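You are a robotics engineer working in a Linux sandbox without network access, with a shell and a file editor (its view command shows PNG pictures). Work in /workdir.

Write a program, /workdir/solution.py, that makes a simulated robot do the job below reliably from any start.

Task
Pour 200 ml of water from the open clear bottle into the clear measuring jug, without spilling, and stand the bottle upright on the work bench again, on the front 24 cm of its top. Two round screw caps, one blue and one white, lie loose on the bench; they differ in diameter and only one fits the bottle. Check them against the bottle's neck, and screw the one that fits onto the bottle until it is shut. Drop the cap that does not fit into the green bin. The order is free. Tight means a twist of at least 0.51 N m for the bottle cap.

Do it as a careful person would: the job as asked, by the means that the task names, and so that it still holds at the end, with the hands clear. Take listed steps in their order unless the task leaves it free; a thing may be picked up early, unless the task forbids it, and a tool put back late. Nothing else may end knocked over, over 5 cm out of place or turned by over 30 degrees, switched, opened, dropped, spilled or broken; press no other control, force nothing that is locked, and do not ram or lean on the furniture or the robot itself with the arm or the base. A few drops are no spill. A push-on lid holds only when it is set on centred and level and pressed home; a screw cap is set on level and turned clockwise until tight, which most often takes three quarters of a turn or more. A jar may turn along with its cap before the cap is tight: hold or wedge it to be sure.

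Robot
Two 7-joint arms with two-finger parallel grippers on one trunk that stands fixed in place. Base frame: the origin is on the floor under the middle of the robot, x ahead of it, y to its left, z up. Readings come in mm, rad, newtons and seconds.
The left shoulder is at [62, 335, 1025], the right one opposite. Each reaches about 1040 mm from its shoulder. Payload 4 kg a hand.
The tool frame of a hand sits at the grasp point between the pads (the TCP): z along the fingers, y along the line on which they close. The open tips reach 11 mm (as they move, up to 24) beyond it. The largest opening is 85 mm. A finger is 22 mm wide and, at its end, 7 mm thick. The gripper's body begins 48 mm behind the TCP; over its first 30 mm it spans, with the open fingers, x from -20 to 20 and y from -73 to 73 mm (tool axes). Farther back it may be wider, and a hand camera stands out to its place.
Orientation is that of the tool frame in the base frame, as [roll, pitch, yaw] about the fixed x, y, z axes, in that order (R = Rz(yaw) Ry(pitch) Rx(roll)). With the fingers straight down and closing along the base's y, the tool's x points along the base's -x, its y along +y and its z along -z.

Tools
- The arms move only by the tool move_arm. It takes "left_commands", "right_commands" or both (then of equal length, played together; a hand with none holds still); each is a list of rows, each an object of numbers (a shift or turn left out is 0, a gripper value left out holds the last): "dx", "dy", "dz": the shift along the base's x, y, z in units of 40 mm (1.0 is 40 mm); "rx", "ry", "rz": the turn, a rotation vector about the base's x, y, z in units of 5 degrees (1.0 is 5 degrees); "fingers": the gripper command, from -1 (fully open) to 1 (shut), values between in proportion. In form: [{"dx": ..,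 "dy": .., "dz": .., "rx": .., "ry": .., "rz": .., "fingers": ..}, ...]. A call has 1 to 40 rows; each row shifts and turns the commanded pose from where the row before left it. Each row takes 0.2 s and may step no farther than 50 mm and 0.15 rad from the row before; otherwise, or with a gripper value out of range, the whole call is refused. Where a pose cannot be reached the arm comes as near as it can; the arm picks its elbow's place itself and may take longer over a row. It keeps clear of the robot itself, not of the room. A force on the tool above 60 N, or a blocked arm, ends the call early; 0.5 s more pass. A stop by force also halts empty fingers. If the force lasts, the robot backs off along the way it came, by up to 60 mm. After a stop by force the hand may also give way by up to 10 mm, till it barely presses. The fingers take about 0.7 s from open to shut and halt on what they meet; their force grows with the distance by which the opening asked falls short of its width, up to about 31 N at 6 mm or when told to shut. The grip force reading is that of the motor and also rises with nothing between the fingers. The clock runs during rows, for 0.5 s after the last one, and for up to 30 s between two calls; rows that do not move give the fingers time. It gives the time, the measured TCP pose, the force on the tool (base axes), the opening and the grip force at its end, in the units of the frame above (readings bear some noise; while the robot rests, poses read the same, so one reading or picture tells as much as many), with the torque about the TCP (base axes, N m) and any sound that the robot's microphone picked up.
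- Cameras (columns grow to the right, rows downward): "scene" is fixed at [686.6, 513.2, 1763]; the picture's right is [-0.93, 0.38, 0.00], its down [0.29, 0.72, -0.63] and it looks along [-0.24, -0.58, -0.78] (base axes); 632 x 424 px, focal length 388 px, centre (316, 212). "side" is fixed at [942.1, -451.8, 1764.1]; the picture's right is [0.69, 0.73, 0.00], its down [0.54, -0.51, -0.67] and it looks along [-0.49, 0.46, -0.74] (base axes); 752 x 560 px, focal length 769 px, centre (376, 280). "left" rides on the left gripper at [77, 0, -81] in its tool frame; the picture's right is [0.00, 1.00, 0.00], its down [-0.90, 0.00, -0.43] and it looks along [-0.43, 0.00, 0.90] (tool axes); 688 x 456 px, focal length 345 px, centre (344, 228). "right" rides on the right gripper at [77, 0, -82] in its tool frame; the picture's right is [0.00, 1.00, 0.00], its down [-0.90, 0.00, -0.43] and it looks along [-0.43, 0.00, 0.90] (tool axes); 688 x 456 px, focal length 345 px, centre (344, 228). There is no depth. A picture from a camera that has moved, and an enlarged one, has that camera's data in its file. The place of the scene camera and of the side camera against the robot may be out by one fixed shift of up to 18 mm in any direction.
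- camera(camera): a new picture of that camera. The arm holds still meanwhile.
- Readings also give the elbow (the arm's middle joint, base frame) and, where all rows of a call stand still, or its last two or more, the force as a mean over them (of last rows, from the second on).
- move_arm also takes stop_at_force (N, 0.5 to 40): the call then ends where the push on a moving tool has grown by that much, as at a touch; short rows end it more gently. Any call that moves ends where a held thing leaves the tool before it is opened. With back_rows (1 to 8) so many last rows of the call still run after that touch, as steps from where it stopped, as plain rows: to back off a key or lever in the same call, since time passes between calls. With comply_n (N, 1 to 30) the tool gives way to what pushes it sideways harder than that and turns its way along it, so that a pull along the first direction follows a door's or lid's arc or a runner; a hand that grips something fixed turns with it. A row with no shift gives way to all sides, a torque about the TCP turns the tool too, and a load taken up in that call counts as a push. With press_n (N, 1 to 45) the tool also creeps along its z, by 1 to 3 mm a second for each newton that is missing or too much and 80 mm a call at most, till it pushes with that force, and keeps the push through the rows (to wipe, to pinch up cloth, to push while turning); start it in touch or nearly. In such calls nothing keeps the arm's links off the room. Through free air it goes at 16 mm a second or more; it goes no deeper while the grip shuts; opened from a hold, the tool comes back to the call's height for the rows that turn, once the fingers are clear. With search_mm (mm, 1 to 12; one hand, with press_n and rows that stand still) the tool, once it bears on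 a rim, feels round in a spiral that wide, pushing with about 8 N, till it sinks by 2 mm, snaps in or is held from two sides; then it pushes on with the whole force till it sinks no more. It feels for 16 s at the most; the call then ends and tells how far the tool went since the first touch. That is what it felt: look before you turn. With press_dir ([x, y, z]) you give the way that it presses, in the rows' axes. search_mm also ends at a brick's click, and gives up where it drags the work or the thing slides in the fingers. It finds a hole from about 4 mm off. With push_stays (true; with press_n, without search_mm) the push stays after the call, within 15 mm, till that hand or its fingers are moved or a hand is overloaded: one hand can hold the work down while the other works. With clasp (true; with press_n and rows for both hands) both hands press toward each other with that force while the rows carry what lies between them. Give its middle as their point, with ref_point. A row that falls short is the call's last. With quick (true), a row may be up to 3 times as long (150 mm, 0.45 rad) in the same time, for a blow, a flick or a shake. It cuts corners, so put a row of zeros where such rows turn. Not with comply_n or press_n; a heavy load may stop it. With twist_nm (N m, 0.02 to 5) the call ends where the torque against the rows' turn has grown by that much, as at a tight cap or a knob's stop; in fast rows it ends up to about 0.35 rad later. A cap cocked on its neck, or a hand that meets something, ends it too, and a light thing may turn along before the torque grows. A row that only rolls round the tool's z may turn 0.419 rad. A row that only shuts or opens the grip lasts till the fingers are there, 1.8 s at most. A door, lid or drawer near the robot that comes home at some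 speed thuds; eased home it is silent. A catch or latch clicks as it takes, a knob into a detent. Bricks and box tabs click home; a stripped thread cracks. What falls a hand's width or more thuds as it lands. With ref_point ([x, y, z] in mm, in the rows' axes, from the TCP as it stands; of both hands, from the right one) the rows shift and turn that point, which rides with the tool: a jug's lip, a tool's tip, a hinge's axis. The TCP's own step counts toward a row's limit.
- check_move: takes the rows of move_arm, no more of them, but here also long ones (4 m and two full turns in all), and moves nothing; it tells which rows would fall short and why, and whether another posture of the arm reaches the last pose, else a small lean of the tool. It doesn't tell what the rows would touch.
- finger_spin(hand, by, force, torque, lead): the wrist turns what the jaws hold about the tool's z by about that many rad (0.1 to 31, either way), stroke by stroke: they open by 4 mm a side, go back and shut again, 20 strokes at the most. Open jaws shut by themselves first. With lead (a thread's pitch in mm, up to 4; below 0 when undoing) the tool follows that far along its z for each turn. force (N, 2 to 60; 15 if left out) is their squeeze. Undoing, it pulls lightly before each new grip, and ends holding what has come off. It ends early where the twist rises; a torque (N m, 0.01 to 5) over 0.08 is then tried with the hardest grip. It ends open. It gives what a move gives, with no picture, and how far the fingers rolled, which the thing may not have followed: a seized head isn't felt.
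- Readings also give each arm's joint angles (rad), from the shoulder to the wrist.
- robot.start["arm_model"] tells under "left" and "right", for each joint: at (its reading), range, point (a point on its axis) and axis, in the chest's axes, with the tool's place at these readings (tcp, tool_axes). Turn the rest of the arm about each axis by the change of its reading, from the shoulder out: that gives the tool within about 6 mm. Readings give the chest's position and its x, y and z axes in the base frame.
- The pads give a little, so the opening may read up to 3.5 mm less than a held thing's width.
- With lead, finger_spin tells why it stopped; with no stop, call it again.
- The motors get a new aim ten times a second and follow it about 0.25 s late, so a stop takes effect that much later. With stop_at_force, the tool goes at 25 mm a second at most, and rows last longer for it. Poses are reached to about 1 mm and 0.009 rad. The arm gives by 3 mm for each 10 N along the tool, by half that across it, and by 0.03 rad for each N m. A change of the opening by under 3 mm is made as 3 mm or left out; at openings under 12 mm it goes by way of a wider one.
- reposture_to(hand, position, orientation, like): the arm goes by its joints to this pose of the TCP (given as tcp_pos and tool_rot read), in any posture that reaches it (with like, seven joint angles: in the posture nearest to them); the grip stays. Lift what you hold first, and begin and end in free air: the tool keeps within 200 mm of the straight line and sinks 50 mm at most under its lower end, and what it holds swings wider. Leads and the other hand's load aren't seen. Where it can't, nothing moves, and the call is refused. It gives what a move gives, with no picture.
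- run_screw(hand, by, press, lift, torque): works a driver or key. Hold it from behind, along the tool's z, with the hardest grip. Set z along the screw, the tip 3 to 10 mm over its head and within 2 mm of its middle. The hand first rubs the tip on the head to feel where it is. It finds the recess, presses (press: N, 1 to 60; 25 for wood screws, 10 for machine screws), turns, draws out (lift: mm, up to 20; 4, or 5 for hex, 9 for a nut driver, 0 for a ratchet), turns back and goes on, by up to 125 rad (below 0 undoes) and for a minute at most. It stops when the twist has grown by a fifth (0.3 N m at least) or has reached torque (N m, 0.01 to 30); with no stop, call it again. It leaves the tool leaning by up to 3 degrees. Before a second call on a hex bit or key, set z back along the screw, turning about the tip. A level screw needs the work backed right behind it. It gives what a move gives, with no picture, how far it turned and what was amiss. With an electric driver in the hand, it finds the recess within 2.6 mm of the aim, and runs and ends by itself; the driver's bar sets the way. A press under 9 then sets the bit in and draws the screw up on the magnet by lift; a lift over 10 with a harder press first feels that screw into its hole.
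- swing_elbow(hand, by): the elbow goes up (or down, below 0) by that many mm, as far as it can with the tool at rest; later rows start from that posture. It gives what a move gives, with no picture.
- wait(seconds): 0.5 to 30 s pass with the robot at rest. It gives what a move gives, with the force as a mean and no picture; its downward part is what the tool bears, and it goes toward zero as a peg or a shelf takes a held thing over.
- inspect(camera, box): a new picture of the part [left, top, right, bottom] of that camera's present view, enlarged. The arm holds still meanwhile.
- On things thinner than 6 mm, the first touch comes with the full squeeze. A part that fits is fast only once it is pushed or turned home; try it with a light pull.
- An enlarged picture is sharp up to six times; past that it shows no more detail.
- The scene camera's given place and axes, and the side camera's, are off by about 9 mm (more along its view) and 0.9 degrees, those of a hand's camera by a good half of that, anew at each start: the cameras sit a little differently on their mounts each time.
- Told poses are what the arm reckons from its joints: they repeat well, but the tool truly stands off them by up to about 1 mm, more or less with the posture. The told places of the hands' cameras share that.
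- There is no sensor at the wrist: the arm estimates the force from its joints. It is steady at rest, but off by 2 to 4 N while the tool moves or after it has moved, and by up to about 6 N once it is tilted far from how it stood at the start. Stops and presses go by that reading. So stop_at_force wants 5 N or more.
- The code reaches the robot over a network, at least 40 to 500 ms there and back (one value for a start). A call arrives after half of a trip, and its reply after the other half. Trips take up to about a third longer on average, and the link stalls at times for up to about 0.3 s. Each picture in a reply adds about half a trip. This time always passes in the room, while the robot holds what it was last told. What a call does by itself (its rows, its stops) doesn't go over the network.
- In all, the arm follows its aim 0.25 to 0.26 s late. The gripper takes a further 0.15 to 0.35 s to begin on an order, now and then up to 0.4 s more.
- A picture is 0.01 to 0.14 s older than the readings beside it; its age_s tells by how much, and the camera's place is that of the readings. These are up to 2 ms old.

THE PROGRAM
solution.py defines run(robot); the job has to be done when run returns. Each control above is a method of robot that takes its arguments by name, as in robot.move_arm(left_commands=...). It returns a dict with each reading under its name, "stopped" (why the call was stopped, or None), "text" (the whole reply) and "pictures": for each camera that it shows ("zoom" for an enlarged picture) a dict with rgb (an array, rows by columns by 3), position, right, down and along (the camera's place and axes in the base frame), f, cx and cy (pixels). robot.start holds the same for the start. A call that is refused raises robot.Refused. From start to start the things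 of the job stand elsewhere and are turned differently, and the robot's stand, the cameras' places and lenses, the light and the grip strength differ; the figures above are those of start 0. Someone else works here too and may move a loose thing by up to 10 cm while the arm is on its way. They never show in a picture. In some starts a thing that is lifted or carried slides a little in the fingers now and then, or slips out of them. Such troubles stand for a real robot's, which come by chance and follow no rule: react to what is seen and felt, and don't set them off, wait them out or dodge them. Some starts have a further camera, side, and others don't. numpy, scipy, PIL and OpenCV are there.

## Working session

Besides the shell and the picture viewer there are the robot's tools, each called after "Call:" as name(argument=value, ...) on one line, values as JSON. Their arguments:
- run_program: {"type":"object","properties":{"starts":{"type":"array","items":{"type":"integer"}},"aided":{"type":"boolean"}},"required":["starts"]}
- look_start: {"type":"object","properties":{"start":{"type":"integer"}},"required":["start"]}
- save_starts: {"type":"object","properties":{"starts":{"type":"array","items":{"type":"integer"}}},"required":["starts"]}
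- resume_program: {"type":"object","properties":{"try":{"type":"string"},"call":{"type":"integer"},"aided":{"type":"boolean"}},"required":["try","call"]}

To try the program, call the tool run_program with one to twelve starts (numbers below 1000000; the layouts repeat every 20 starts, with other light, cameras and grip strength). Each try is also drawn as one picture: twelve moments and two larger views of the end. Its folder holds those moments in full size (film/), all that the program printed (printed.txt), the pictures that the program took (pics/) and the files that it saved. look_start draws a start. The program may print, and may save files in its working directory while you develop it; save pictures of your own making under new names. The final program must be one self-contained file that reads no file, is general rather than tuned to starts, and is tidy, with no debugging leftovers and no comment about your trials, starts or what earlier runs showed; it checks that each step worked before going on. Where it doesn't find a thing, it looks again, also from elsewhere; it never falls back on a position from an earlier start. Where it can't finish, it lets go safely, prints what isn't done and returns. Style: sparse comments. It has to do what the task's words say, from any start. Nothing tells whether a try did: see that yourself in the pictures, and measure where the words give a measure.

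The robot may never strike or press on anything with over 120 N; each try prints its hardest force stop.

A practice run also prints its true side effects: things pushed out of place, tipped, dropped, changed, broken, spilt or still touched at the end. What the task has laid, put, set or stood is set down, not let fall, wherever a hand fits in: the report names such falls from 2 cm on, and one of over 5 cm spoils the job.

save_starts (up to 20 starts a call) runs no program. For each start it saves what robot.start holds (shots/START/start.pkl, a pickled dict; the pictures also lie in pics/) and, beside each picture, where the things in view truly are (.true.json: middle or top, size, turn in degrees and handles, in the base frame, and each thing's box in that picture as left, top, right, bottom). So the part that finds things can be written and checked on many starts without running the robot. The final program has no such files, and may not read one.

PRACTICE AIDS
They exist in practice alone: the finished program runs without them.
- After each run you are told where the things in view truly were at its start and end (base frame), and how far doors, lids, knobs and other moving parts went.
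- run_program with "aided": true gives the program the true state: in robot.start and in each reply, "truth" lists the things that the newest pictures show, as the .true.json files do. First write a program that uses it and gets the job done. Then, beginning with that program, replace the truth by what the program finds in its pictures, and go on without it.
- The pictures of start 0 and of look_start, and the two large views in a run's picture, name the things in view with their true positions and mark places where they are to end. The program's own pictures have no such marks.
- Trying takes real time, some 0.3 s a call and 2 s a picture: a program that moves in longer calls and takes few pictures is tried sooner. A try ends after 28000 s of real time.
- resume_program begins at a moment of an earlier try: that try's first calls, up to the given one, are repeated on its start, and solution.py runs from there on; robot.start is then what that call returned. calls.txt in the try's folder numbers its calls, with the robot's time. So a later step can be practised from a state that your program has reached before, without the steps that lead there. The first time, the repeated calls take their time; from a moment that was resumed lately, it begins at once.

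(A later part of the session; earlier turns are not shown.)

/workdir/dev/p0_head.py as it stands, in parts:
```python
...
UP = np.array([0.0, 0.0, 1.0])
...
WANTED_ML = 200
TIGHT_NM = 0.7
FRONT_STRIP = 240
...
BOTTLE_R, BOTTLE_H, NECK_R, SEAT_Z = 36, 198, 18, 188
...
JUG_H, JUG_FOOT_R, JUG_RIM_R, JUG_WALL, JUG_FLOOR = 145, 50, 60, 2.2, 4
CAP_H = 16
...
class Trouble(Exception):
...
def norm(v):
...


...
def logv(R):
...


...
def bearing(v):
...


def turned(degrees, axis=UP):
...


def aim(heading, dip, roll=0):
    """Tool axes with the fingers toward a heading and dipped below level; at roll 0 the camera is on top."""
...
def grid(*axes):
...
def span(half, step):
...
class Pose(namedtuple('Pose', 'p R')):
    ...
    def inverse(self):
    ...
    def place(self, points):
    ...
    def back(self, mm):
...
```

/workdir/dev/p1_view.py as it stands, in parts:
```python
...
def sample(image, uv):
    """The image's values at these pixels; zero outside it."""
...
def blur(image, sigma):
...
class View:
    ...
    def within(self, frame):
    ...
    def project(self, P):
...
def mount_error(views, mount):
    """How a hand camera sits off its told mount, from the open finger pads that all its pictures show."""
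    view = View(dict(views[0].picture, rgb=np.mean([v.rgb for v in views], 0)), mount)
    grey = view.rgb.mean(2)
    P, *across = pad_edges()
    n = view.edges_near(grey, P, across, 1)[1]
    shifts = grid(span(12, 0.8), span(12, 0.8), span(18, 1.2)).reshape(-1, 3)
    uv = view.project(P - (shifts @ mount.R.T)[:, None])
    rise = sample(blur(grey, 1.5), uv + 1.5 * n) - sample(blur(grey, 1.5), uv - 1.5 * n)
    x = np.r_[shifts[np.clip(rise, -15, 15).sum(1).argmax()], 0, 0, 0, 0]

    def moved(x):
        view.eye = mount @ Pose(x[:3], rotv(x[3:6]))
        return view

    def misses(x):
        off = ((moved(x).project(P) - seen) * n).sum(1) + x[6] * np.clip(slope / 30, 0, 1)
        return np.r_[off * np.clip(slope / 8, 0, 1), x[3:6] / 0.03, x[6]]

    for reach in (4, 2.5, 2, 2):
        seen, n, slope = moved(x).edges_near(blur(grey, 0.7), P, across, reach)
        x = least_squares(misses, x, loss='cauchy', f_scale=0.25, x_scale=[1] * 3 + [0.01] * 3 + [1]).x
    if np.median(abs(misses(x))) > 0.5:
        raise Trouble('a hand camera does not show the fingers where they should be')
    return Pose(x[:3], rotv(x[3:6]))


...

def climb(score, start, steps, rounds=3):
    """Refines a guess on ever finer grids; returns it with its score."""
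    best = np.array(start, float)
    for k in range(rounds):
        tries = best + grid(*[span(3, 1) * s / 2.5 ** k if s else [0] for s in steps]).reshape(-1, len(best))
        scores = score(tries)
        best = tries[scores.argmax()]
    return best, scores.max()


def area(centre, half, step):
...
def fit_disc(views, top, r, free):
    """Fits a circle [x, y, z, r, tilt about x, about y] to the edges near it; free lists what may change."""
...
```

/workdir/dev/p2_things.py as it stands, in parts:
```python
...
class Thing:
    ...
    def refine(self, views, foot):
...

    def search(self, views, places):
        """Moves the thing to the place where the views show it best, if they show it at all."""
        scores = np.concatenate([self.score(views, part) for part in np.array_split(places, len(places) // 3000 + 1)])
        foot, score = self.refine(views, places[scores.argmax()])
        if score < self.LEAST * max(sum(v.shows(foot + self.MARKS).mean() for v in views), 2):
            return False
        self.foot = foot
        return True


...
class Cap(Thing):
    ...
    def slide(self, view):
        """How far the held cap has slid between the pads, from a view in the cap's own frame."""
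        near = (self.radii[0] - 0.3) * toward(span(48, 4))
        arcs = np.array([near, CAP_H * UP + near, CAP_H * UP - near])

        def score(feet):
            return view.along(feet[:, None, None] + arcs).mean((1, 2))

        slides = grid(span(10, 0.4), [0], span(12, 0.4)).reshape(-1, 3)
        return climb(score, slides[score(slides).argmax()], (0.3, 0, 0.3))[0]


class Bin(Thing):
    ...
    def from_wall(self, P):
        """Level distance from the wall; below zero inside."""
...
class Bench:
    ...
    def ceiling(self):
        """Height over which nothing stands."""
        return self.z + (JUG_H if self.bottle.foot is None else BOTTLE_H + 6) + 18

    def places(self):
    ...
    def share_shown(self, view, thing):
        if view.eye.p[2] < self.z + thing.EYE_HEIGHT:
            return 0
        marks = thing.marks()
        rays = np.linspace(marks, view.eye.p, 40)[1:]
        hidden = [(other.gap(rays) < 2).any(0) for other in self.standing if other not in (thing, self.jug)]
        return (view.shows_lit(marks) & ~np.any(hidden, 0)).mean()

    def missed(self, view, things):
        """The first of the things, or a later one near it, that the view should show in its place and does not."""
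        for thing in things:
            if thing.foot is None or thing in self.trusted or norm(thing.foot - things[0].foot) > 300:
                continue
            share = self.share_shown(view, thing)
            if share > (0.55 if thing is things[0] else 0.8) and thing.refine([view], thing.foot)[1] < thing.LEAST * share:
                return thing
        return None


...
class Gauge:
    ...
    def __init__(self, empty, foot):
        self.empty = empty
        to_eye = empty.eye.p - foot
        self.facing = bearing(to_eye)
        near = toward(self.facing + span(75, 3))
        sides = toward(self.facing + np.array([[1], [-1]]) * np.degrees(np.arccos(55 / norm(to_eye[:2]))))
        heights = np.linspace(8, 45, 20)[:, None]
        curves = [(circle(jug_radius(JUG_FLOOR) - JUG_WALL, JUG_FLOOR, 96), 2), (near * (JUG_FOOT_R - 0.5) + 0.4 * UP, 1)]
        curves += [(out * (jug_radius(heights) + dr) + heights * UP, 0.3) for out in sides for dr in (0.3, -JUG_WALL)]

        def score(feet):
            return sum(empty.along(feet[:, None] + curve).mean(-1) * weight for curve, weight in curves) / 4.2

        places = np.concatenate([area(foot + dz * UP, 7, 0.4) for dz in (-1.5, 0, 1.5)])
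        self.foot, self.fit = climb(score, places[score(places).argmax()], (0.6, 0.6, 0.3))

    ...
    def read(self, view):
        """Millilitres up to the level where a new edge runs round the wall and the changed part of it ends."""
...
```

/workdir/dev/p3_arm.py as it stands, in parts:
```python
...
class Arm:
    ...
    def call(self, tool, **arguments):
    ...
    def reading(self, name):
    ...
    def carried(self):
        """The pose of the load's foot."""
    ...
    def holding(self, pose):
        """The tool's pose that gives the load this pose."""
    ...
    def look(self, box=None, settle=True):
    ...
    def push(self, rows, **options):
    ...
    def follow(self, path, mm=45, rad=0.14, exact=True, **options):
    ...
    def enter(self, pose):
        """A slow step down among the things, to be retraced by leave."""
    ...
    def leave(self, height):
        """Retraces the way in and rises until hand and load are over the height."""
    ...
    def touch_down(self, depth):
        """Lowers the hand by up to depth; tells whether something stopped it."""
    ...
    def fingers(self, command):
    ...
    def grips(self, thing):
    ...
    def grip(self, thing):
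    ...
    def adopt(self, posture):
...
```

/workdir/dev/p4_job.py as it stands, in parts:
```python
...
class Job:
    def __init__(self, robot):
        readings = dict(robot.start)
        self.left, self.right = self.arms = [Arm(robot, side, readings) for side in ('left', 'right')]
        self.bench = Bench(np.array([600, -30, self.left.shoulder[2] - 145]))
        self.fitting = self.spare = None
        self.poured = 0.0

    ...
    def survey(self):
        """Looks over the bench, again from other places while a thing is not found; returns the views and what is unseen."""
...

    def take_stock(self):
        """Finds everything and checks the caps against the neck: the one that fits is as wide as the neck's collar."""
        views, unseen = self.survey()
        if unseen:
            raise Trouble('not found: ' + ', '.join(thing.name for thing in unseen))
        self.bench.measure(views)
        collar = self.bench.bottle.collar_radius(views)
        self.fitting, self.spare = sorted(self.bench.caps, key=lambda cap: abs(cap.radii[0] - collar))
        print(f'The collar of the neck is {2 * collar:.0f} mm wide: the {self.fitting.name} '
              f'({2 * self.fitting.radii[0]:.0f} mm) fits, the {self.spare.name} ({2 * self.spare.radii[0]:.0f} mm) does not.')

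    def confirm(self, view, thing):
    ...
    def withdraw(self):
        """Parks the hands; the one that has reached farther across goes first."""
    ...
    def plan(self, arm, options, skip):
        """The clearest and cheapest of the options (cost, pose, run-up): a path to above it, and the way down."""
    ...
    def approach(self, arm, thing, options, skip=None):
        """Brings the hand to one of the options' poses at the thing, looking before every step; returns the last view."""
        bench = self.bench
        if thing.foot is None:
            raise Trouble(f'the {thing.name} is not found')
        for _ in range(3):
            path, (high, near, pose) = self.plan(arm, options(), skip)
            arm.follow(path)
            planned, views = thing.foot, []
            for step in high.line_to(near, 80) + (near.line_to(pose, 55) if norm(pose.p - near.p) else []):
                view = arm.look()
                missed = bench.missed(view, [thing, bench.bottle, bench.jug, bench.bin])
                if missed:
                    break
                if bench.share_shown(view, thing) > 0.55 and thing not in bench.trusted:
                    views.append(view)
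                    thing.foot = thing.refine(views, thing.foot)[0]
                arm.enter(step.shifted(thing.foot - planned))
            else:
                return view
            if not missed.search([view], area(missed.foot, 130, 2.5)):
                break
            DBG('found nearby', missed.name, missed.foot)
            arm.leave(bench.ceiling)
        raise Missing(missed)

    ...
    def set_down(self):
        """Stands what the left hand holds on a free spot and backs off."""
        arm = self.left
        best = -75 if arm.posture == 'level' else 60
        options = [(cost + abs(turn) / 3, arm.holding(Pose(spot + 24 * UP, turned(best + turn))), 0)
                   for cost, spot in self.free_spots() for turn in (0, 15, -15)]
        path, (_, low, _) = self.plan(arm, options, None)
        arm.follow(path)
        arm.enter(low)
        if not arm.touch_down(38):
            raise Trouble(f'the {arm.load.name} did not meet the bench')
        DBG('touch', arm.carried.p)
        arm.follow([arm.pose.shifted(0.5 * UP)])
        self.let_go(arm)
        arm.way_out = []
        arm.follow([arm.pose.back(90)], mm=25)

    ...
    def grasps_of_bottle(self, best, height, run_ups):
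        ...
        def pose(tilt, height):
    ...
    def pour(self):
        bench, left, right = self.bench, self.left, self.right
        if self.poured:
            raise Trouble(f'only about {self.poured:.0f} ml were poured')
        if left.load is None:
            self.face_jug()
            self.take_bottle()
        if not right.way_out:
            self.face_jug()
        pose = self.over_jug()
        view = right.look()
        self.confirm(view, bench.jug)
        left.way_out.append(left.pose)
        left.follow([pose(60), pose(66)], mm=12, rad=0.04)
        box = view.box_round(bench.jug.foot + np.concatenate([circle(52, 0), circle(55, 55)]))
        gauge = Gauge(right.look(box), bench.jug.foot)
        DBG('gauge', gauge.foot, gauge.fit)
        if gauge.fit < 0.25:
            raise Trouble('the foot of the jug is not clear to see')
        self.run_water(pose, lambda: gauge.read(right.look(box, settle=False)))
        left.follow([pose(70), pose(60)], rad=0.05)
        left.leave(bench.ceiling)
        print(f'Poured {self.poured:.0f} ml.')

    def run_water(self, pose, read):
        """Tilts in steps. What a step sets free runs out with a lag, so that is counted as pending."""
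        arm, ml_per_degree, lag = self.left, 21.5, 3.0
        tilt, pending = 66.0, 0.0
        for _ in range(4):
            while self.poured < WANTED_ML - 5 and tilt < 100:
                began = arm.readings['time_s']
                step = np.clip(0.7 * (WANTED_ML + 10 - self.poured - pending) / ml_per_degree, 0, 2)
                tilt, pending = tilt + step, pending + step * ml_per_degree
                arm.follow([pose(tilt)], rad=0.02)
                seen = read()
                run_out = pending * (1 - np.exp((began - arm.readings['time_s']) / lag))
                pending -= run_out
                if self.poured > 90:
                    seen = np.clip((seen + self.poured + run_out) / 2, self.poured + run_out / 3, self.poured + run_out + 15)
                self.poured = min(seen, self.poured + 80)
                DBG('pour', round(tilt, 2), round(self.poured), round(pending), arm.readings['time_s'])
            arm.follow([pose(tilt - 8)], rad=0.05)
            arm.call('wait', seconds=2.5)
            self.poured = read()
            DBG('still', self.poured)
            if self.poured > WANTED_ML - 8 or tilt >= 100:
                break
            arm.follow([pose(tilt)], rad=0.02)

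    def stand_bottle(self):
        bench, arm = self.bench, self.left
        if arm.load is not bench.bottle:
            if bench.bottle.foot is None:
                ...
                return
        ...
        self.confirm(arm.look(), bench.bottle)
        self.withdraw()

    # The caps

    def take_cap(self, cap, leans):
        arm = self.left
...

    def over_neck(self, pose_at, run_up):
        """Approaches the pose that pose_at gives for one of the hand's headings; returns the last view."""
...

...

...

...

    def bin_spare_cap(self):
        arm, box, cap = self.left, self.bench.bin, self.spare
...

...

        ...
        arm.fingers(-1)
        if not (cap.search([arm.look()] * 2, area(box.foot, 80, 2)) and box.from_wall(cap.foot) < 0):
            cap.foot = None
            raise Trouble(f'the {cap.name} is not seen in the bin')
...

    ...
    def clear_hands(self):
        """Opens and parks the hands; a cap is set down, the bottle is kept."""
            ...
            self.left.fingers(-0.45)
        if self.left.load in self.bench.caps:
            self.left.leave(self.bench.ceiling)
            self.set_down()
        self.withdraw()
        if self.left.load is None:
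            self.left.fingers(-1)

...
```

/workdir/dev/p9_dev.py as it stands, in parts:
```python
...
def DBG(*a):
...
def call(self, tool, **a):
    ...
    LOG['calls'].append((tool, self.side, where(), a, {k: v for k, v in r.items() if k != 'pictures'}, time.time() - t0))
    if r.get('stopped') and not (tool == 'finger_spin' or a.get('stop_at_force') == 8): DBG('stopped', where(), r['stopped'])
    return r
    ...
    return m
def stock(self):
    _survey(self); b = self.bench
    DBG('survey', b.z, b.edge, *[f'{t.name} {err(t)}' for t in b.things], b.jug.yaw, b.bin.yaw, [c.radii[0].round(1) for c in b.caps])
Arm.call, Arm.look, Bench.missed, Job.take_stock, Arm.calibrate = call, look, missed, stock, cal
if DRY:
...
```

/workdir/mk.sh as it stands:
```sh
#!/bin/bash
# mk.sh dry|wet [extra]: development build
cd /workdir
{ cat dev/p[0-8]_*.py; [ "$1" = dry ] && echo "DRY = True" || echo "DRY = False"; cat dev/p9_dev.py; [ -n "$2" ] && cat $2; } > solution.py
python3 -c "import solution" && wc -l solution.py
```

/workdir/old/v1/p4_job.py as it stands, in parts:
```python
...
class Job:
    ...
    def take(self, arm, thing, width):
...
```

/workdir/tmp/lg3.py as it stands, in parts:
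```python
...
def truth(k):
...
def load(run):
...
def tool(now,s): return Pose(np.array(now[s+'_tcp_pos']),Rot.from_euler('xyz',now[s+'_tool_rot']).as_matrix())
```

```bash
cd /workdir && for k in 0 1 2 3 5 7 10 11; do echo "== $k"; grep -E " pour [0-9]| still" runs/011_start$k/notes.txt | awk '{ if ($3=="pour") printf "%s:%s/%s ", $4,$5,$6; else print "still",$4}'; done; grep -hE "TROUBLE" runs/010_start*/notes.txt | cut -d' ' -f3- | sort | uniq -c
```

```text
== 0
68.0:7/27 70.0:6/45 72.0:6/57 74.0:7/63 76.0:9/69 78.0:0/70 80.0:36/73 82.0:71/71 84.0:105/74 85.04:138/60 85.44:162/48 85.46:177/33 85.46:185/23 85.53:193/16 85.56:196/12 still 203.31
== 1
68.0:3/27 70.0:3/42 72.0:6/52 74.0:6/59 76.0:5/64 78.0:6/61 80.0:0/65 82.0:29/70 84.0:58/71 86.0:97/71 87.37:130/63 87.91:155/50 88.07:175/37 88.07:188/25 88.07:201/17 still 200.94
== 2
68.0:8/27 70.0:4/47 72.0:5/58 74.0:4/66 76.0:4/73 78.0:4/75 80.0:8/79 82.0:7/79 84.0:0/82 86.0:33/81 88.0:55/83 90.0:107/82 90.69:135/69 90.89:156/51 91.0:170/38 91.04:181/27 91.1:189/20 91.12:193/14 91.22:196/12 still 203.83
== 3
68.0:4/26 70.0:4/45 72.0:4/57 74.0:4/63 76.0:5/69 78.0:5/72 80.0:2/75 82.0:0/76 84.0:5/77 86.0:32/78 88.0:0/78 90.0:80/79 91.67:143/74 91.67:165/52 91.67:183/36 91.67:192/25 91.67:199/17 still 207.64
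== 5
68.0:5/28 70.0:5/49 72.0:5/62 74.0:10/70 76.0:4/78 78.0:5/84 80.0:4/88 82.0:3/88 84.0:12/91 86.0:46/93 88.0:72/94 89.43:104/87 90.08:133/74 90.16:153/56 90.18:171/41 90.18:180/30 90.18:191/22 90.18:193/17 90.19:196/12 still 199.83
== 7
68.0:7/28 70.0:7/48 72.0:8/61 74.0:8/72 76.0:8/77 78.0:7/80 80.0:10/83 82.0:8/87 84.0:0/87 86.0:43/87 88.0:78/90 89.36:115/80 89.83:141/65 89.96:160/48 90.02:171/37 90.08:178/27 90.23:184/22 90.35:192/18 90.37:197/13 still 203.31
== 10
68.0:4/28 70.0:2/48 72.0:2/61 74.0:5/63 76.0:5/73 78.0:5/78 80.0:6/84 82.0:21/82 84.0:45/84 86.0:82/82 87.48:112/76 88.16:138/68 88.3:157/51 88.38:172/38 88.41:181/28 88.43:187/21 88.52:189/16 88.67:195/14 88.72:201/11 still 206.09
== 11
68.0:3/26 70.0:4/41 72.0:3/51 74.0:2/57 76.0:2/61 78.0:2/63 80.0:4/64 82.0:4/63 84.0:0/64 86.0:43/61 88.0:72/63 90.0:111/64 91.13:142/57 91.49:167/41 91.56:181/27 91.6:190/19 91.63:200/13 still 203.7
      1 TROUBLE pour the right hand did not get there: out of reach
      2 TROUBLE shut_bottle the bottle is not to be seen
      1 TROUBLE shut_bottle the cap does not come tight
      4 TROUBLE shut_bottle the cap does not go over the neck
```

```bash
cd /workdir && cat > tmp/r2.py <<'E'
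exec(open('tmp/lg3.py').read())
import os
for run in sorted(glob.glob('runs/01[01]_start*')):
    run=os.path.basename(run)
    if not os.path.exists(f'runs/{run}/log.pkl'): continue
    vs,calls=load(run)
    out=[]
    for i,c in enumerate(calls):
        r=c[4]
        for t in r.get('truth',[]):
            if t['name']=='water bottle' and 'left_grip_width' in r and 66<r['left_grip_width']<74:
                out.append((r['time_s'],c[2].split('/')[-1],tool(r,'left').inverse.place(np.array(t['centre'])).round(0)))
    vv=[(v.now['time_s'],v.tag.split('/')[-1],tool(v.now,'left').inverse.place(np.array(v.truth['water bottle']['centre'])).round(0).tolist()) for v in vs if v.side=='left' and 66<v.now['left_grip_width']<74]
    print(run,vv)
print(vs[0].truth['water bottle'])
E
python3 tmp/r2.py
```

```text
010_start1 [(183.8, 'take_bottle', [-7.0, 0.0, 0.0]), (206.5, 'stand_bottle', [-7.0, -0.0, -0.0])]
010_start11 [(114.6, 'take_bottle', [-6.0, 1.0, 1.0])]
010_start4 [(185.5, 'take_bottle', [-8.0, -0.0, 0.0]), (250.3, 'stand_bottle', [-8.0, 0.0, 0.0])]
010_start6 [(167.0, 'take_bottle', [-6.0, 0.0, -2.0]), (190.6, 'stand_bottle', [-6.0, -0.0, -2.0])]
010_start8 [(303.3, 'take_bottle', [-7.0, 0.0, -1.0]), (347.0, 'stand_bottle', [-7.0, 0.0, -1.0])]
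010_start9 [(124.4, 'take_bottle', [-8.0, -0.0, -1.0]), (153.3, 'stand_bottle', [-8.0, -1.0, -1.0])]
011_start0 [(192.3, 'take_bottle', [-6.0, -0.0, 1.0]), (234.6, 'stand_bottle', [-6.0, 0.0, 1.0])]
011_start1 [(125.9, 'take_bottle', [-7.0, 1.0, 1.0]), (170.3, 'stand_bottle', [-6.0, 0.0, 1.0])]
011_start10 [(120.9, 'take_bottle', [-6.0, 0.0, -1.0]), (165.4, 'stand_bottle', [-6.0, -0.0, -2.0])]
011_start11 [(132.9, 'take_bottle', [-7.0, 1.0, 2.0]), (183.6, 'stand_bottle', [-6.0, 1.0, -0.0])]
011_start2 [(119.9, 'take_bottle', [-7.0, -1.0, -2.0]), (165.7, 'stand_bottle', [-10.0, -0.0, -7.0])]
011_start3 [(121.5, 'take_bottle', [-6.0, 0.0, -1.0]), (166.9, 'stand_bottle', [-8.0, 0.0, -1.0])]
011_start5 [(117.5, 'take_bottle', [-6.0, -0.0, -3.0]), (159.4, 'stand_bottle', [-6.0, 0.0, -2.0])]
011_start7 [(291.4, 'take_bottle', [-8.0, 0.0, 1.0]), (334.3, 'stand_bottle', [-7.0, 0.0, 2.0])]
{'name': 'water bottle', 'centre': [603.0, 61.0, 979.0], 'size': [72.0, 72.0, 198.0], 'yaw': -133.0, 'tilt': 0, 'foot_top_z': [880.0, 1078.0]}
```

```bash
cd /workdir && sed -n 234,241p runs/011_start0/calls.txt; cat dev/e5.py; cat > tmp/r3.py <<'E'
exec(open('tmp/lg3.py').read())
for run in sorted(glob.glob('runs/01[01]_start*')):
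    run=os.path.basename(run)
    if not os.path.exists(f'runs/{run}/log.pkl'): continue
    vs,calls=load(run)
    print(run,max(c[4].get('left_finger_force',0) for c in calls),[(c[4]['fingers rolled'],c[4]['left_ft_torque'][2],c[4]['right_ft_torque'][2]) for c in calls if c[0]=='finger_spin'], [t for c in calls[-30:] for t in c[4].get('truth',[]) if t['name']=='bottle cap'][-1:])
E
python3 tmp/r3.py
```

```text
234 362.2 s camera
235 363.2 s move_arm
236 394.1 s finger_spin
237 407.3 s finger_spin
238 408.4 s wait
239 408.5 s camera
240 409.9 s move_arm
241 412.9 s move_arm
np.set_printoptions(precision=2, suppress=True, linewidth=200)
def run(robot):
    rig = Rig(robot)
    def short(r): return {k: v for k, v in r.items() if k not in ('truth','pictures')}
    def repost(s, p, R, like):
        r=rig.call('reposture_to', hand=s, position=list(p), orientation=Rot.from_matrix(R).as_euler('xyz').tolist(), like=like)
        rig.goal[s] = rig.pose(s); print(rig.goal[s][0]-p, logv(R@rig.goal[s][1].T)); rig.show(s, 'repost')
    print(short(robot.check_move(left_commands=[{'dx': 2}])))
    print(short(robot.check_move(left_commands=[{'dx': 2},{'dx': 12}])))
    print(short(robot.check_move(left_commands=[{'rz': -20}])))
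    print(short(robot.check_move(left_commands=[{'rz': 50}])))
    print(short(robot.check_move(left_commands=[{'dy': -7}])))
    print(short(robot.wait(seconds=0.5))['time_s'])
    qs={s:rig.joints(s).tolist() for s in SIDES}; ps={s:rig.pose(s) for s in SIDES}
    rig.go('right',np.array([430,-330,1200.]))
    repost('left',np.array([480,200,1190.]),aim(-75,10),[0.1, 0.3, 0.1, 2.0, 1.4, -1.2, -0.7])
    repost('left',np.array([430,280,1200.]),aim(0,90,180),qs['left'])
    repost('right',np.array([450,-100,1190.]),aim(70,15),[0.4,0.4,-0.3,2.2,-0.1,-1.3,0.1])
    repost('right',np.array([430,-300,1200.]),aim(0,90,180),qs['right'])
010_start1 37.3 [(0.367, 0.0, 0.07), (0.367, -0.06, 0.13), (0.367, -0.13, 0.25), (2.478, -0.08, -0.1)] [{'name': 'bottle cap', 'centre': [772.0, 545.0, 895.0], 'size': [42.0, 42.0, 16.0], 'yaw': -158.0, 'tilt': 14, 'foot_top_z': [880.0, 909.0]}]
010_start11 39.8 [] [{'name': 'bottle cap', 'centre': [480.0, 70.0, 888.0], 'size': [42.0, 42.0, 16.0], 'yaw': 180.0, 'tilt': 0, 'foot_top_z': [880.0, 896.0]}]
010_start4 32.2 [(4.433, 0.15, -0.41), (0.017, 0.12, -0.21)] [{'name': 'bottle cap', 'centre': [484.0, 303.0, 1073.0], 'size': [42.0, 42.0, 16.0], 'yaw': -54.0, 'tilt': 0, 'foot_top_z': [1065.0, 1081.0]}]
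010_start6 32.6 [(4.59, -0.11, -0.17), (0.017, -0.04, 0.06)] [{'name': 'bottle cap', 'centre': [485.0, 304.0, 1073.0], 'size': [42.0, 42.0, 16.0], 'yaw': -50.0, 'tilt': 0, 'foot_top_z': [1065.0, 1081.0]}]
010_start8 41.3 [(4.171, 0.06, -0.29), (0.017, 0.15, -0.04)] [{'name': 'bottle cap', 'centre': [488.0, 263.0, 1073.0], 'size': [42.0, 42.0, 16.0], 'yaw': -51.0, 'tilt': 0, 'foot_top_z': [1065.0, 1081.0]}]
010_start9 38.3 [(4.608, 0.06, -0.34), (0.035, -0.02, -0.78)] [{'name': 'bottle cap', 'centre': [538.0, 342.0, 1073.0], 'size': [42.0, 42.0, 16.0], 'yaw': -45.0, 'tilt': 0, 'foot_top_z': [1065.0, 1081.0]}]
011_start0 31.1 [(4.433, 0.12, 0.22), (0.017, 0.11, 0.55)] [{'name': 'bottle cap', 'centre': [486.0, 299.0, 1073.0], 'size': [42.0, 42.0, 16.0], 'yaw': -54.0, 'tilt': 0, 'foot_top_z': [1065.0, 1081.0]}]
011_start1 37.4 [(4.608, -0.07, 0.03), (0.035, -0.09, 0.06)] [{'name': 'bottle cap', 'centre': [539.0, 257.0, 1073.0], 'size': [42.0, 42.0, 16.0], 'yaw': 1.0, 'tilt': 0, 'foot_top_z': [1065.0, 1081.0]}]
011_start10 43.1 [(4.433, -0.03, -0.21), (0.017, 0.07, -0.22)] [{'name': 'bottle cap', 'centre': [437.0, 261.0, 1073.0], 'size': [42.0, 42.0, 16.0], 'yaw': -50.0, 'tilt': 0, 'foot_top_z': [1065.0, 1081.0]}]
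011_start11 40.0 [(4.433, 0.04, 0.32), (0.017, -0.05, 0.28)] [{'name': 'bottle cap', 'centre': [488.0, 259.0, 1073.0], 'size': [42.0, 42.0, 16.0], 'yaw': -52.0, 'tilt': 0, 'foot_top_z': [1065.0, 1081.0]}]
011_start2 31.2 [(4.433, -0.06, 0.06), (0.017, 0.13, 0.2)] [{'name': 'bottle cap', 'centre': [485.0, 306.0, 1073.0], 'size': [42.0, 42.0, 16.0], 'yaw': -53.0, 'tilt': 0, 'foot_top_z': [1065.0, 1081.0]}]
011_start3 35.3 [(4.433, 0.06, 0.58), (0.017, -0.03, 0.52)] [{'name': 'bottle cap', 'centre': [485.0, 300.0, 1074.0], 'size': [42.0, 42.0, 16.0], 'yaw': -51.0, 'tilt': 0, 'foot_top_z': [1066.0, 1082.0]}]
011_start5 33.3 [(4.433, -0.01, 0.09), (0.017, 0.01, 0.24)] [{'name': 'bottle cap', 'centre': [487.0, 341.0, 1073.0], 'size': [42.0, 42.0, 16.0], 'yaw': -56.0, 'tilt': 0, 'foot_top_z': [1065.0, 1081.0]}]
011_start7 36.3 [(4.433, 0.0, -0.35), (0.017, -0.05, -0.24)] [{'name': 'bottle cap', 'centre': [486.0, 302.0, 1074.0], 'size': [42.0, 42.0, 16.0], 'yaw': -47.0, 'tilt': 0, 'foot_top_z': [1066.0, 1082.0]}]
```

```bash
cd /workdir && cp solution.py old/solution_v2_wet.py && cat > solution.py <<'E'
import numpy as np
def run(robot):
    def show(tag, r):
        tr = {t['name']: t['yaw'] for t in r.get('truth', []) if t['name'] in ('bottle cap', 'water bottle')}
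        print(tag, 'yaw', r['left_tool_rot'][2], 'L', r['left_ft_torque'][2], 'R', r['right_ft_torque'][2], r['right_tool_rot'][2], r['left_grip_width'], r.get('stopped'), r.get('sound', ''), tr, [l for l in r['text'].split('\n') if 'sound' in l or 'heard' in l])
    show('start', robot.wait(seconds=0.5))
    for i in range(2):
        show('free', robot.move_arm(left_commands=[{'rz': -0.1}]))
    show('grip', robot.move_arm(left_commands=[{'fingers': 1}]))
    for i in range(22):
        r = robot.move_arm(left_commands=[{'rz': -0.08}])
        show(i, r)
    r = robot.camera(camera='left'); print([(t['name'], t['yaw']) for t in r['truth']])
    show('open', robot.move_arm(left_commands=[{'fingers': -0.45}]))
E
```

```text
(no output)
```

Call:
resume_program(try="011_start0", call=237, aided=true)

```text
start 0: the program crashed; ended at 430 s after 27 calls; force stops 0; side effects: water bottle is still touched; water bottle/cap is still touched; picture: runs/012_start0/film.png
truly, at the start (base frame, mm): water bottle middle [589.0, -1.0, 979.0], turned 41.0 degrees; measuring jug middle [587.0, -279.0, 952.0], turned -86.0 degrees; bench front edge top [500.0, -100.0, 880.0], turned 180.0 degrees; canister cap middle [480.0, -80.0, 888.0], turned 180.0 degrees; passed bin middle [657.0, 162.0, 910.0], turned 44.0 degrees; bottle cap middle [480.0, 120.0, 888.0], turned 180.0 degrees
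truly, at the end (base frame, mm): water bottle middle [487.0, 299.0, 979.0], turned 29.0 degrees; measuring jug middle [587.0, -279.0, 952.0], turned -86.0 degrees; bench front edge top [500.0, -100.0, 880.0], turned 180.0 degrees; canister cap middle [480.0, -80.0, 888.0], turned 180.0 degrees; passed bin middle [657.0, 162.0, 910.0], turned 44.0 degrees; bottle cap middle [487.0, 299.0, 1074.0], turned -56.0 degrees; rework bin middle [730.0, 335.0, 910.0], turned 180.0 degrees; circuit board middle [730.0, 560.0, 889.0], turned -98.0 degrees; yellow read button middle [795.0, 72.0, 914.0], slid to -0.0 (shut 0.0, open 4.0)
truly, parts that move: yellow read button slides from 0 (shut) to 4 (open) mm: -0 at the start, -0 to -0 on the way, -0 at the end; green start button slides from 0 (shut) to 4 (open) mm: -0 at the start, -0 to -0 on the way, -0 at the end; tester power switch turns from 0 (shut) to 90 (open) degrees: 0 at the start, 0 to 0 on the way, 0 at the end; tester lid turns from 0 (shut) to 100 (open) degrees: 100 at the start, 100 to 100 on the way, 100 at the end
ater bottle': 31.0, 'bottle cap': -54.0} []
0 yaw 0.156 L 0.1 R 0.55 1.166 41.5 None  {'water bottle': 31.0, 'bottle cap': -54.0} []
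1 yaw 0.15 L 0.11 R 0.34 1.161 41.5 None  {'water bottle': 31.0, 'bottle cap': -54.0} []
2 yaw 0.147 L 0.25 R 0.2 1.159 41.5 None  {'water bottle': 30.0, 'bottle cap': -54.0} []
3 yaw 0.14 L 0.46 R 0.03 1.154 41.5 None  {'water bottle': 30.0, 'bottle cap': -54.0} []
4 yaw 0.136 L 0.54 R -0.08 1.152 41.5 None  {'water bottle': 30.0, 'bottle cap': -55.0} []
5 yaw 0.135 L 0.6 R -0.12 1.15 41.5 None  {'water bottle': 30.0, 'bottle cap': -55.0} []
6 yaw 0.129 L 0.72 R -0.15 1.149 41.5 None  {'water bottle': 30.0, 'bottle cap': -55.0} []
7 yaw 0.126 L 0.78 R -0.25 1.147 41.5 None  {'water bottle': 30.0, 'bottle cap': -55.0} []
8 yaw 0.122 L 0.82 R -0.34 1.145 41.5 None  {'water bottle': 29.0, 'bottle cap': -55.0} []
9 yaw 0.115 L 0.96 R -0.39 1.14 41.5 None  {'water bottle': 29.0, 'bottle cap': -56.0} []
10 yaw 0.108 L 0.99 R -0.42 1.14 41.5 None  {'water bottle': 29.0, 'bottle cap': -56.0} []
11 yaw 0.103 L 0.99 R -0.43 1.14 41.5 None  {'water bottle': 29.0, 'bottle cap': -56.0} []
12 yaw 0.094 L 1.11 R -0.38 1.157 41.5 None  {'water bottle': 29.0, 'bottle cap': -56.0} []
13 yaw 0.087 L 1.13 R -0.36 1.153 41.5 None  {'water bottle': 29.0, 'bottle cap': -56.0} []
14 yaw 0.08 L 1.09 R -0.37 1.148 41.5 None  {'water bottle': 29.0, 'bottle cap': -56.0} []
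15 yaw 0.073 L 1.12 R -0.35 1.143 41.5 None  {'water bottle': 29.0, 'bottle cap': -56.0} []
16 yaw 0.066 L 1.05 R -0.35 1.14 41.2 None  {'water bottle': 29.0, 'bottle cap': -56.0} []
17 yaw 0.059 L 1.02 R -0.35 1.141 41.2 None  {'water bottle': 29.0, 'bottle cap': -56.0} []
18 yaw 0.05 L 1.1 R -0.35 1.143 41.2 None  {'water bottle': 29.0, 'bottle cap': -56.0} []
19 yaw 0.044 L 1.09 R -0.34 1.143 41.2 None  {'water bottle': 29.0, 'bottle cap': -56.0} []
20 yaw 0.044 L 1.09 R -0.34 1.145 41.2 None  {'water bottle': 29.0, 'bottle cap': -56.0} []
21 yaw 0.035 L 1.02 R -0.31 1.146 41.2 None  {'water bottle': 29.0, 'bottle cap': -56.0} []
Traceback (most recent call last):
  File "solution.py", line 13, in run
    r = robot.camera(camera='left'); print([(t['name'], t['yaw']) for t in r['truth']])
                                                        ~^^^^^^^
KeyError: 'yaw'
```

```bash
cd /workdir && python3 - <<'E'
import re
def sub(path, old, new, count=1):
    s = open(path).read()
    assert s.count(old) >= 1, (path, old)
    open(path, 'w').write(s.replace(old, new) if count == 0 else s.replace(old, new, count))

sub('dev/p0_head.py', 'TIGHT_NM = 0.7', 'TIGHT_NM = 0.75')

# --- p1: chunked search
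sub('dev/p1_view.py', '''    shifts = grid(span(12, 0.8), span(12, 0.8), span(18, 1.2)).reshape(-1, 3)
    uv = view.project(P - (shifts @ mount.R.T)[:, None])
    rise = sample(blur(grey, 1.5), uv + 1.5 * n) - sample(blur(grey, 1.5), uv - 1.5 * n)
    x = np.r_[shifts[np.clip(rise, -15, 15).sum(1).argmax()], 0, 0, 0, 0]

''', '''
    def contrast(shifts):
        uv, soft = view.project(P - (shifts @ mount.R.T)[:, None]), blur(grey, 1.5)
        return np.clip(sample(soft, uv + 1.5 * n) - sample(soft, uv - 1.5 * n), -15, 15).sum(1)

''')
sub('dev/p1_view.py', '''    for reach in (4, 2.5, 2, 2):
        seen, n, slope''', '''    x = np.r_[best_of(contrast, grid(span(12, 0.8), span(12, 0.8), span(18, 1.2)))[0], 0, 0, 0, 0]
    for reach in (4, 2.5, 2, 2):
        seen, n, slope''')
sub('dev/p1_view.py', '''def climb(score, start, steps, rounds=3):
    """Refines a guess on ever finer grids; returns it with its score."""
    best = np.array(start, float)
    for k in range(rounds):
        tries = best + grid(*[span(3, 1) * s / 2.5 ** k if s else [0] for s in steps]).reshape(-1, len(best))
        scores = score(tries)
        best = tries[scores.argmax()]
    return best, scores.max()
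''', '''def best_of(score, points):
    """The point with the highest score, and that score."""
    points = points.reshape(-1, 3)
    scores = np.concatenate([score(part) for part in np.array_split(points, len(points) // 2000 + 1)])
    return points[scores.argmax()], scores.max()


def climb(score, point, steps):
    """Refines a point on ever finer grids; returns it with its score."""
    for scale in (1, 0.4, 0.16):
        point, top = best_of(score, point + scale * grid(*[span(3, 1) * step if step else [0] for step in steps]))
    return point, top
''')

# --- p2
sub('dev/p2_things.py', '''    def search(self, views, places):
        """Moves the thing to the place where the views show it best, if they show it at all."""
        scores = np.concatenate([self.score(views, part) for part in np.array_split(places, len(places) // 3000 + 1)])
        foot, score = self.refine(views, places[scores.argmax()])
''', '''    def likeliest(self, views, places):
        return self.refine(views, best_of(lambda feet: self.score(views, feet), places)[0])

    def search(self, views, places):
        """Moves the thing to the place where the views show it best, if they show it at all."""
        foot, score = self.likeliest(views, places)
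''')
sub('dev/p2_things.py', '''        slides = grid(span(10, 0.4), [0], span(12, 0.4)).reshape(-1, 3)
        return climb(score, slides[score(slides).argmax()], (0.3, 0, 0.3))[0]
''', '''        return climb(score, best_of(score, grid(span(10, 0.4), [0], span(12, 0.4)))[0], (0.3, 0, 0.3))[0]
''')
sub('dev/p2_things.py', "climb(score, places[score(places).argmax()], (0.6, 0.6, 0.3))", "climb(score, best_of(score, places)[0], (0.6, 0.6, 0.3))")
sub('dev/p2_things.py', '''        return self.z + (JUG_H if self.bottle.foot is None else BOTTLE_H + 6) + 18
''', '''        return self.z + (JUG_H + 35 if self.bottle.foot is None else BOTTLE_H + 24)
''')
sub('dev/p2_things.py', '''            share = self.share_shown(view, thing)
            if share > (0.55 if thing is things[0] else 0.8) and thing.refine([view], thing.foot)[1] < thing.LEAST * share:
                return thing
''', '''            share = self.share_shown(view, thing)
            least_share, least_score = (0.55, thing.LEAST) if thing is things[0] else (0.8, thing.LEAST / 2)
            if share > least_share and thing.refine([view], thing.foot)[1] < least_score * share:
                return thing
''')

# --- p4
sub('dev/p4_job.py', "spot + 24 * UP", "spot + 45 * UP")
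sub('dev/p4_job.py', "arm.touch_down(38)", "arm.touch_down(60)")
sub('dev/p4_job.py', '''            while self.poured < WANTED_ML - 5 and tilt < 100:''', '''            while self.poured < WANTED_ML - 8 and tilt < 100:''')
sub('dev/p4_job.py', "(WANTED_ML + 10 - self.poured - pending)", "(WANTED_ML + 7 - self.poured - pending)")
sub('dev/p4_job.py', '''                if self.poured > 90:
                    seen = np.clip((seen + self.poured + run_out) / 2, self.poured + run_out / 3, self.poured + run_out + 15)
                self.poured = min(seen, self.poured + 80)
                DBG('pour', round(tilt, 2), round(self.poured), round(pending), arm.readings['time_s'])
''', '''                rise = seen - self.poured
                if self.poured > 25:
                    rise = run_out if rise < -10 else np.clip((rise + run_out) / 2, run_out / 3, run_out + 15)
                self.poured += min(rise, 80)
                DBG('pour', round(tilt, 2), round(self.poured), round(pending), round(seen), arm.readings['time_s'])
''')
s = open('dev/p4_job.py').read()
a, b = s.index('    def over_neck('), s.index('    def bin_spare_cap(')
s = s[:a] + '''    def at_neck(self, height, heading):
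        """The left hand's pose for a cap on the bottle's axis, with its lower edge at this height."""
        foot = self.bench.bottle.foot + height * UP
        if self.left.load:
            return self.left.holding(Pose(foot, turned(heading)))
        return Pose(foot + 25.5 * UP, aim(heading, 90))

    def over_neck(self):
        arm, bottle = self.left, self.bench.bottle

        def options():
            for turn in span(120, 15):
                heading = bearing(bottle.foot - arm.shoulder) + turn
                swing = abs((heading - arm.heading + 180) % 360 - 180)
                yield abs(turn - 45) / 15 + swing / 30, self.at_neck(BOTTLE_H + 75, heading), 0

        self.approach(arm, bottle, options, bottle)

    def watch_neck(self):
        """Follows the bottle from the left hand above it; returns the view."""
        bottle, view = self.bench.bottle, self.left.look()
        self.confirm(view, bottle)
        bottle.foot = bottle.refine([view], bottle.foot)[0]
        return view

    def hold_bottle(self):
        arm, bottle = self.right, self.bench.bottle
        path, (_, near, pose) = self.plan(arm, self.grasps_of_bottle(65, 85, (170,)), bottle)
        arm.follow(path)
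        for step in (near, pose.back(60), pose):
            self.watch_neck()
            arm.enter(step)
        arm.grip(bottle)

    def seat_cap(self):
        """Lowers the cap until it has sunk over the neck; where it bears on the rim, the hand feels round."""
        arm, bottle, cap = self.left, self.bench.bottle, self.fitting

        def sunk():
            return arm.carried.p[2] < bottle.foot[2] + SEAT_Z + 4

        for _ in range(3):
            view = self.watch_neck()
            arm.load_pose = arm.load_pose @ Pose(cap.slide(view.within(arm.carried)), np.eye(3))
            DBG('neck', bottle.foot, arm.load_pose.p)
            arm.enter(self.at_neck(BOTTLE_H + 7, arm.heading))
            touched = arm.touch_down(22)
            DBG('seat', touched, arm.carried.p - bottle.foot)
            if touched and not sunk():
                reply = arm.push([{}] * 3, press_n=10, search_mm=4)
                DBG('felt', arm.carried.p - bottle.foot, reply['stopped'], reply['text'][-200:])
            if touched and sunk() and arm.grips(cap):
                bottle.cap, arm.load = cap, None
                return
            arm.follow([arm.way_out.pop()])
        raise Trouble('the cap does not go over the neck')

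    def cap_on_neck(self):
        """Finds the cap between the open fingers; returns how far it leans, in degrees."""
        bottle, cap, view = self.bench.bottle, self.fitting, self.left.look()
        foot, score = bottle.refine([view], bottle.foot)
        if score < cap.LEAST:
            bottle.cap = None
            raise Trouble('the cap is not on the neck')
        top = fit_disc([view], foot + (SEAT_Z + CAP_H) * UP, cap.radii[0] - 0.2, [0, 1, 2, 4, 5])[0]
        DBG('cap on neck', score, foot - bottle.foot, top.p - bottle.foot, np.degrees(logv(top.R)), 'tcp', self.left.pose.p - bottle.foot)
        bottle.foot = np.r_[top.p[:2], self.bench.z]
        return np.degrees(norm(logv(top.R)))

    def screw_cap(self):
        """Turns the cap until it is tight, and once more to see that it goes no farther."""
        arm, bottle, cap = self.left, self.bench.bottle, self.fitting
        self.cap_on_neck()
        arm.follow([self.at_neck(SEAT_Z, arm.heading)], mm=10)
        for _ in range(4):
            reply = arm.call('finger_spin', hand='left', by=8, force=25, torque=TIGHT_NM, lead=3)
            DBG('spin', reply['stopped'], reply['fingers rolled'], reply['strokes'], arm.pose.p - bottle.foot, arm.reading('grip_width'))
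            if reply['stopped'] and reply['fingers rolled'] < 0.25:
                break
        else:
            raise Trouble('the cap does not come tight')
        if self.cap_on_neck() > 4:
            arm.call('finger_spin', hand='left', by=-8, force=60, lead=-3)
            if arm.grips(cap):
                bottle.cap, cap.foot = None, arm.pose.p - 25.5 * UP
                arm.take(cap)
            raise Trouble('the cap sits askew')

    def shut_bottle(self):
        left = self.left
        self.right.adopt('level')
        if self.bench.bottle.cap is None:
            self.take_cap(self.fitting, (0, 8, -8, 16, -16))
        self.over_neck()
        self.hold_bottle()
        if left.load:
            self.seat_cap()
        else:
            self.watch_neck()
            left.enter(self.at_neck(SEAT_Z, left.heading))
        left.fingers(-0.45)
        left.way_out = []
        self.screw_cap()
        self.clear_hands()

''' + s[b:]
open('dev/p4_job.py', 'w').write(s)
sub('dev/p4_job.py', '''        if not (cap.search([arm.look()] * 2, area(box.foot, 80, 2)) and box.from_wall(cap.foot) < 0):
''', '''        cap.foot, score = cap.likeliest([arm.look()], area(box.foot, 80, 2))
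        DBG('in bin', score, cap.foot - box.foot)
        if score < cap.LEAST or box.from_wall(cap.foot) > 0:
''')
sub('dev/p4_job.py', '''        if self.left.load in self.bench.caps:
            self.left.leave(self.bench.ceiling)
            self.set_down()
        self.withdraw()
''', '''        self.withdraw()
        if self.left.load in self.bench.caps:
            self.set_down()
            self.withdraw()
''')
E
sed -n '/def clear_hands/,$p' dev/p4_job.py; ./mk.sh dry
```

```text
    def clear_hands(self):
        """Opens and parks the hands; a cap is set down, the bottle is kept."""
        self.right.fingers(-1)
        if self.left.load is None and self.left.reading('grip_width') < 58:
            self.left.fingers(-0.45)
        self.withdraw()
        if self.left.load in self.bench.caps:
            self.set_down()
            self.withdraw()
        if self.left.load is None:
            self.left.fingers(-1)

    def attempt(self, step):
        """Does the step; after trouble, gets the hands clear, looks over the bench and tries again."""
        self.bench.trusted = []
        for tries_left in range(4, -1, -1):
            try:
                step()
                return True
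            except Trouble as trouble:
                print(f'Trouble: {trouble}.')
                DBG('TROUBLE', step.__name__, trouble)
                self.clear_hands()
                if tries_left:
                    unseen = self.survey()[1]
                    DBG('surveyed', [thing.name for thing in unseen], [thing.foot for thing in self.bench.things])
                    if isinstance(trouble, Missing) and trouble.thing not in unseen and norm(trouble.thing.foot - trouble.foot) < 6:
                        self.bench.trusted.append(trouble.thing)
        return False


def run(robot):
    job = Job(robot)
    undone = {job.pour: 'pouring the water', job.stand_bottle: 'standing the bottle on the front of the bench',
              job.shut_bottle: 'shutting the bottle', job.bin_spare_cap: 'putting the other cap into the bin'}
    try:
        job.take_stock()
        for step in list(undone):
            if job.attempt(step):
                del undone[step]
    except Trouble as trouble:
        print(f'Giving up: {trouble}.')
    print('Not done: ' + '; '.join(undone.values()) + '.' if undone else 'The job is done.')
1305 solution.py
```

```bash
cd /workdir && cat > tmp/ed.py <<'E'
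def sub(path, old, new):
    s = open(path).read()
    assert s.count(old) == 1, (path, old, s.count(old))
    open(path, 'w').write(s.replace(old, new))
E
python3 - <<'E'
exec(open('tmp/ed.py').read())
sub('dev/p2_things.py', '''    def missed(self, view, things):
        """The first of the things, or a later one near it, that the view should show in its place and does not."""
        for thing in things:
            if thing.foot is None or thing in self.trusted or norm(thing.foot - things[0].foot) > 300:
                continue
''', '''    def missed(self, view, things):
        """The first of the things, or a later one near it, that the view should show in its place and does not."""
        for thing in things:
            if thing.foot is None or norm(thing.foot - things[0].foot) > 300:
                continue
''')
sub('dev/p2_things.py', '''        if view.eye.p[2] < self.z + thing.EYE_HEIGHT:
            return 0
''', '''        if view.eye.p[2] < self.z + thing.EYE_HEIGHT or thing in self.trusted:
            return 0
''')
sub('dev/p4_job.py', "if bench.share_shown(view, thing) > 0.55 and thing not in bench.trusted:", "if bench.share_shown(view, thing) > 0.55:")
sub('dev/p4_job.py', '''        bottle.foot = bottle.refine([view], bottle.foot)[0]
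        return view
''', '''        if self.bench.share_shown(view, bottle) > 0.55:
            bottle.foot = bottle.refine([view], bottle.foot)[0]
        return view
''')
sub('dev/p4_job.py', "        if self.poured:\n", "        if self.poured > 25:\n")
sub('dev/p4_job.py', "        self.fitting = self.spare = None\n", "        self.fitting = self.spare = self.trouble = None\n")
s = open('dev/p4_job.py').read()
s = s[:s.index('    def attempt(')] + '''    def empty_hands(self):
        if self.left.load:
            self.set_down()
            self.clear_hands()

    def recover(self):
        """Gets the hands clear and looks over the bench. A thing that was missed but has not moved is trusted."""
        self.clear_hands()
        unseen = self.survey()[1]
        DBG('surveyed', [thing.name for thing in unseen], [thing.foot for thing in self.bench.things])
        trouble, self.trouble = self.trouble, None
        if isinstance(trouble, Missing) and trouble.thing not in unseen and norm(trouble.thing.foot - trouble.foot) < 6:
            self.bench.trusted.append(trouble.thing)

    def attempt(self, step, tries=5):
        self.bench.trusted = []
        for _ in range(tries):
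            try:
                if self.trouble:
                    self.recover()
                step()
                return True
            except Trouble as trouble:
                print(f'Trouble: {trouble}.')
                DBG('TROUBLE', step.__name__, trouble)
                self.trouble = trouble
        return False


def run(robot):
    job = Job(robot)
    stand = 'standing the bottle on the front of the bench', job.stand_bottle
    steps = [('pouring the water', job.pour), stand, ('shutting the bottle', job.shut_bottle), stand,
             ('putting the other cap into the bin', job.bin_spare_cap)]
    ready = job.attempt(job.take_stock, tries=2)
    done = {name: ready and job.attempt(step) for name, step in steps}
    job.attempt(job.empty_hands, tries=3)
    undone = [name for name in done if not done[name]]
    print('Not done: ' + '; '.join(undone) + '.' if undone else 'The job is done.')
'''
open('dev/p4_job.py', 'w').write(s)
sub('dev/p9_dev.py', "a.get('stop_at_force') == 8", "a.get('stop_at_force') == 8 or a.get('search_mm')")
sub('dev/p9_dev.py', "def stock(self):", "def take_stock(self):")
sub('dev/p9_dev.py', "missed, stock, cal", "missed, take_stock, cal")
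E
./mk.sh dry
```

```text
1314 solution.py
```

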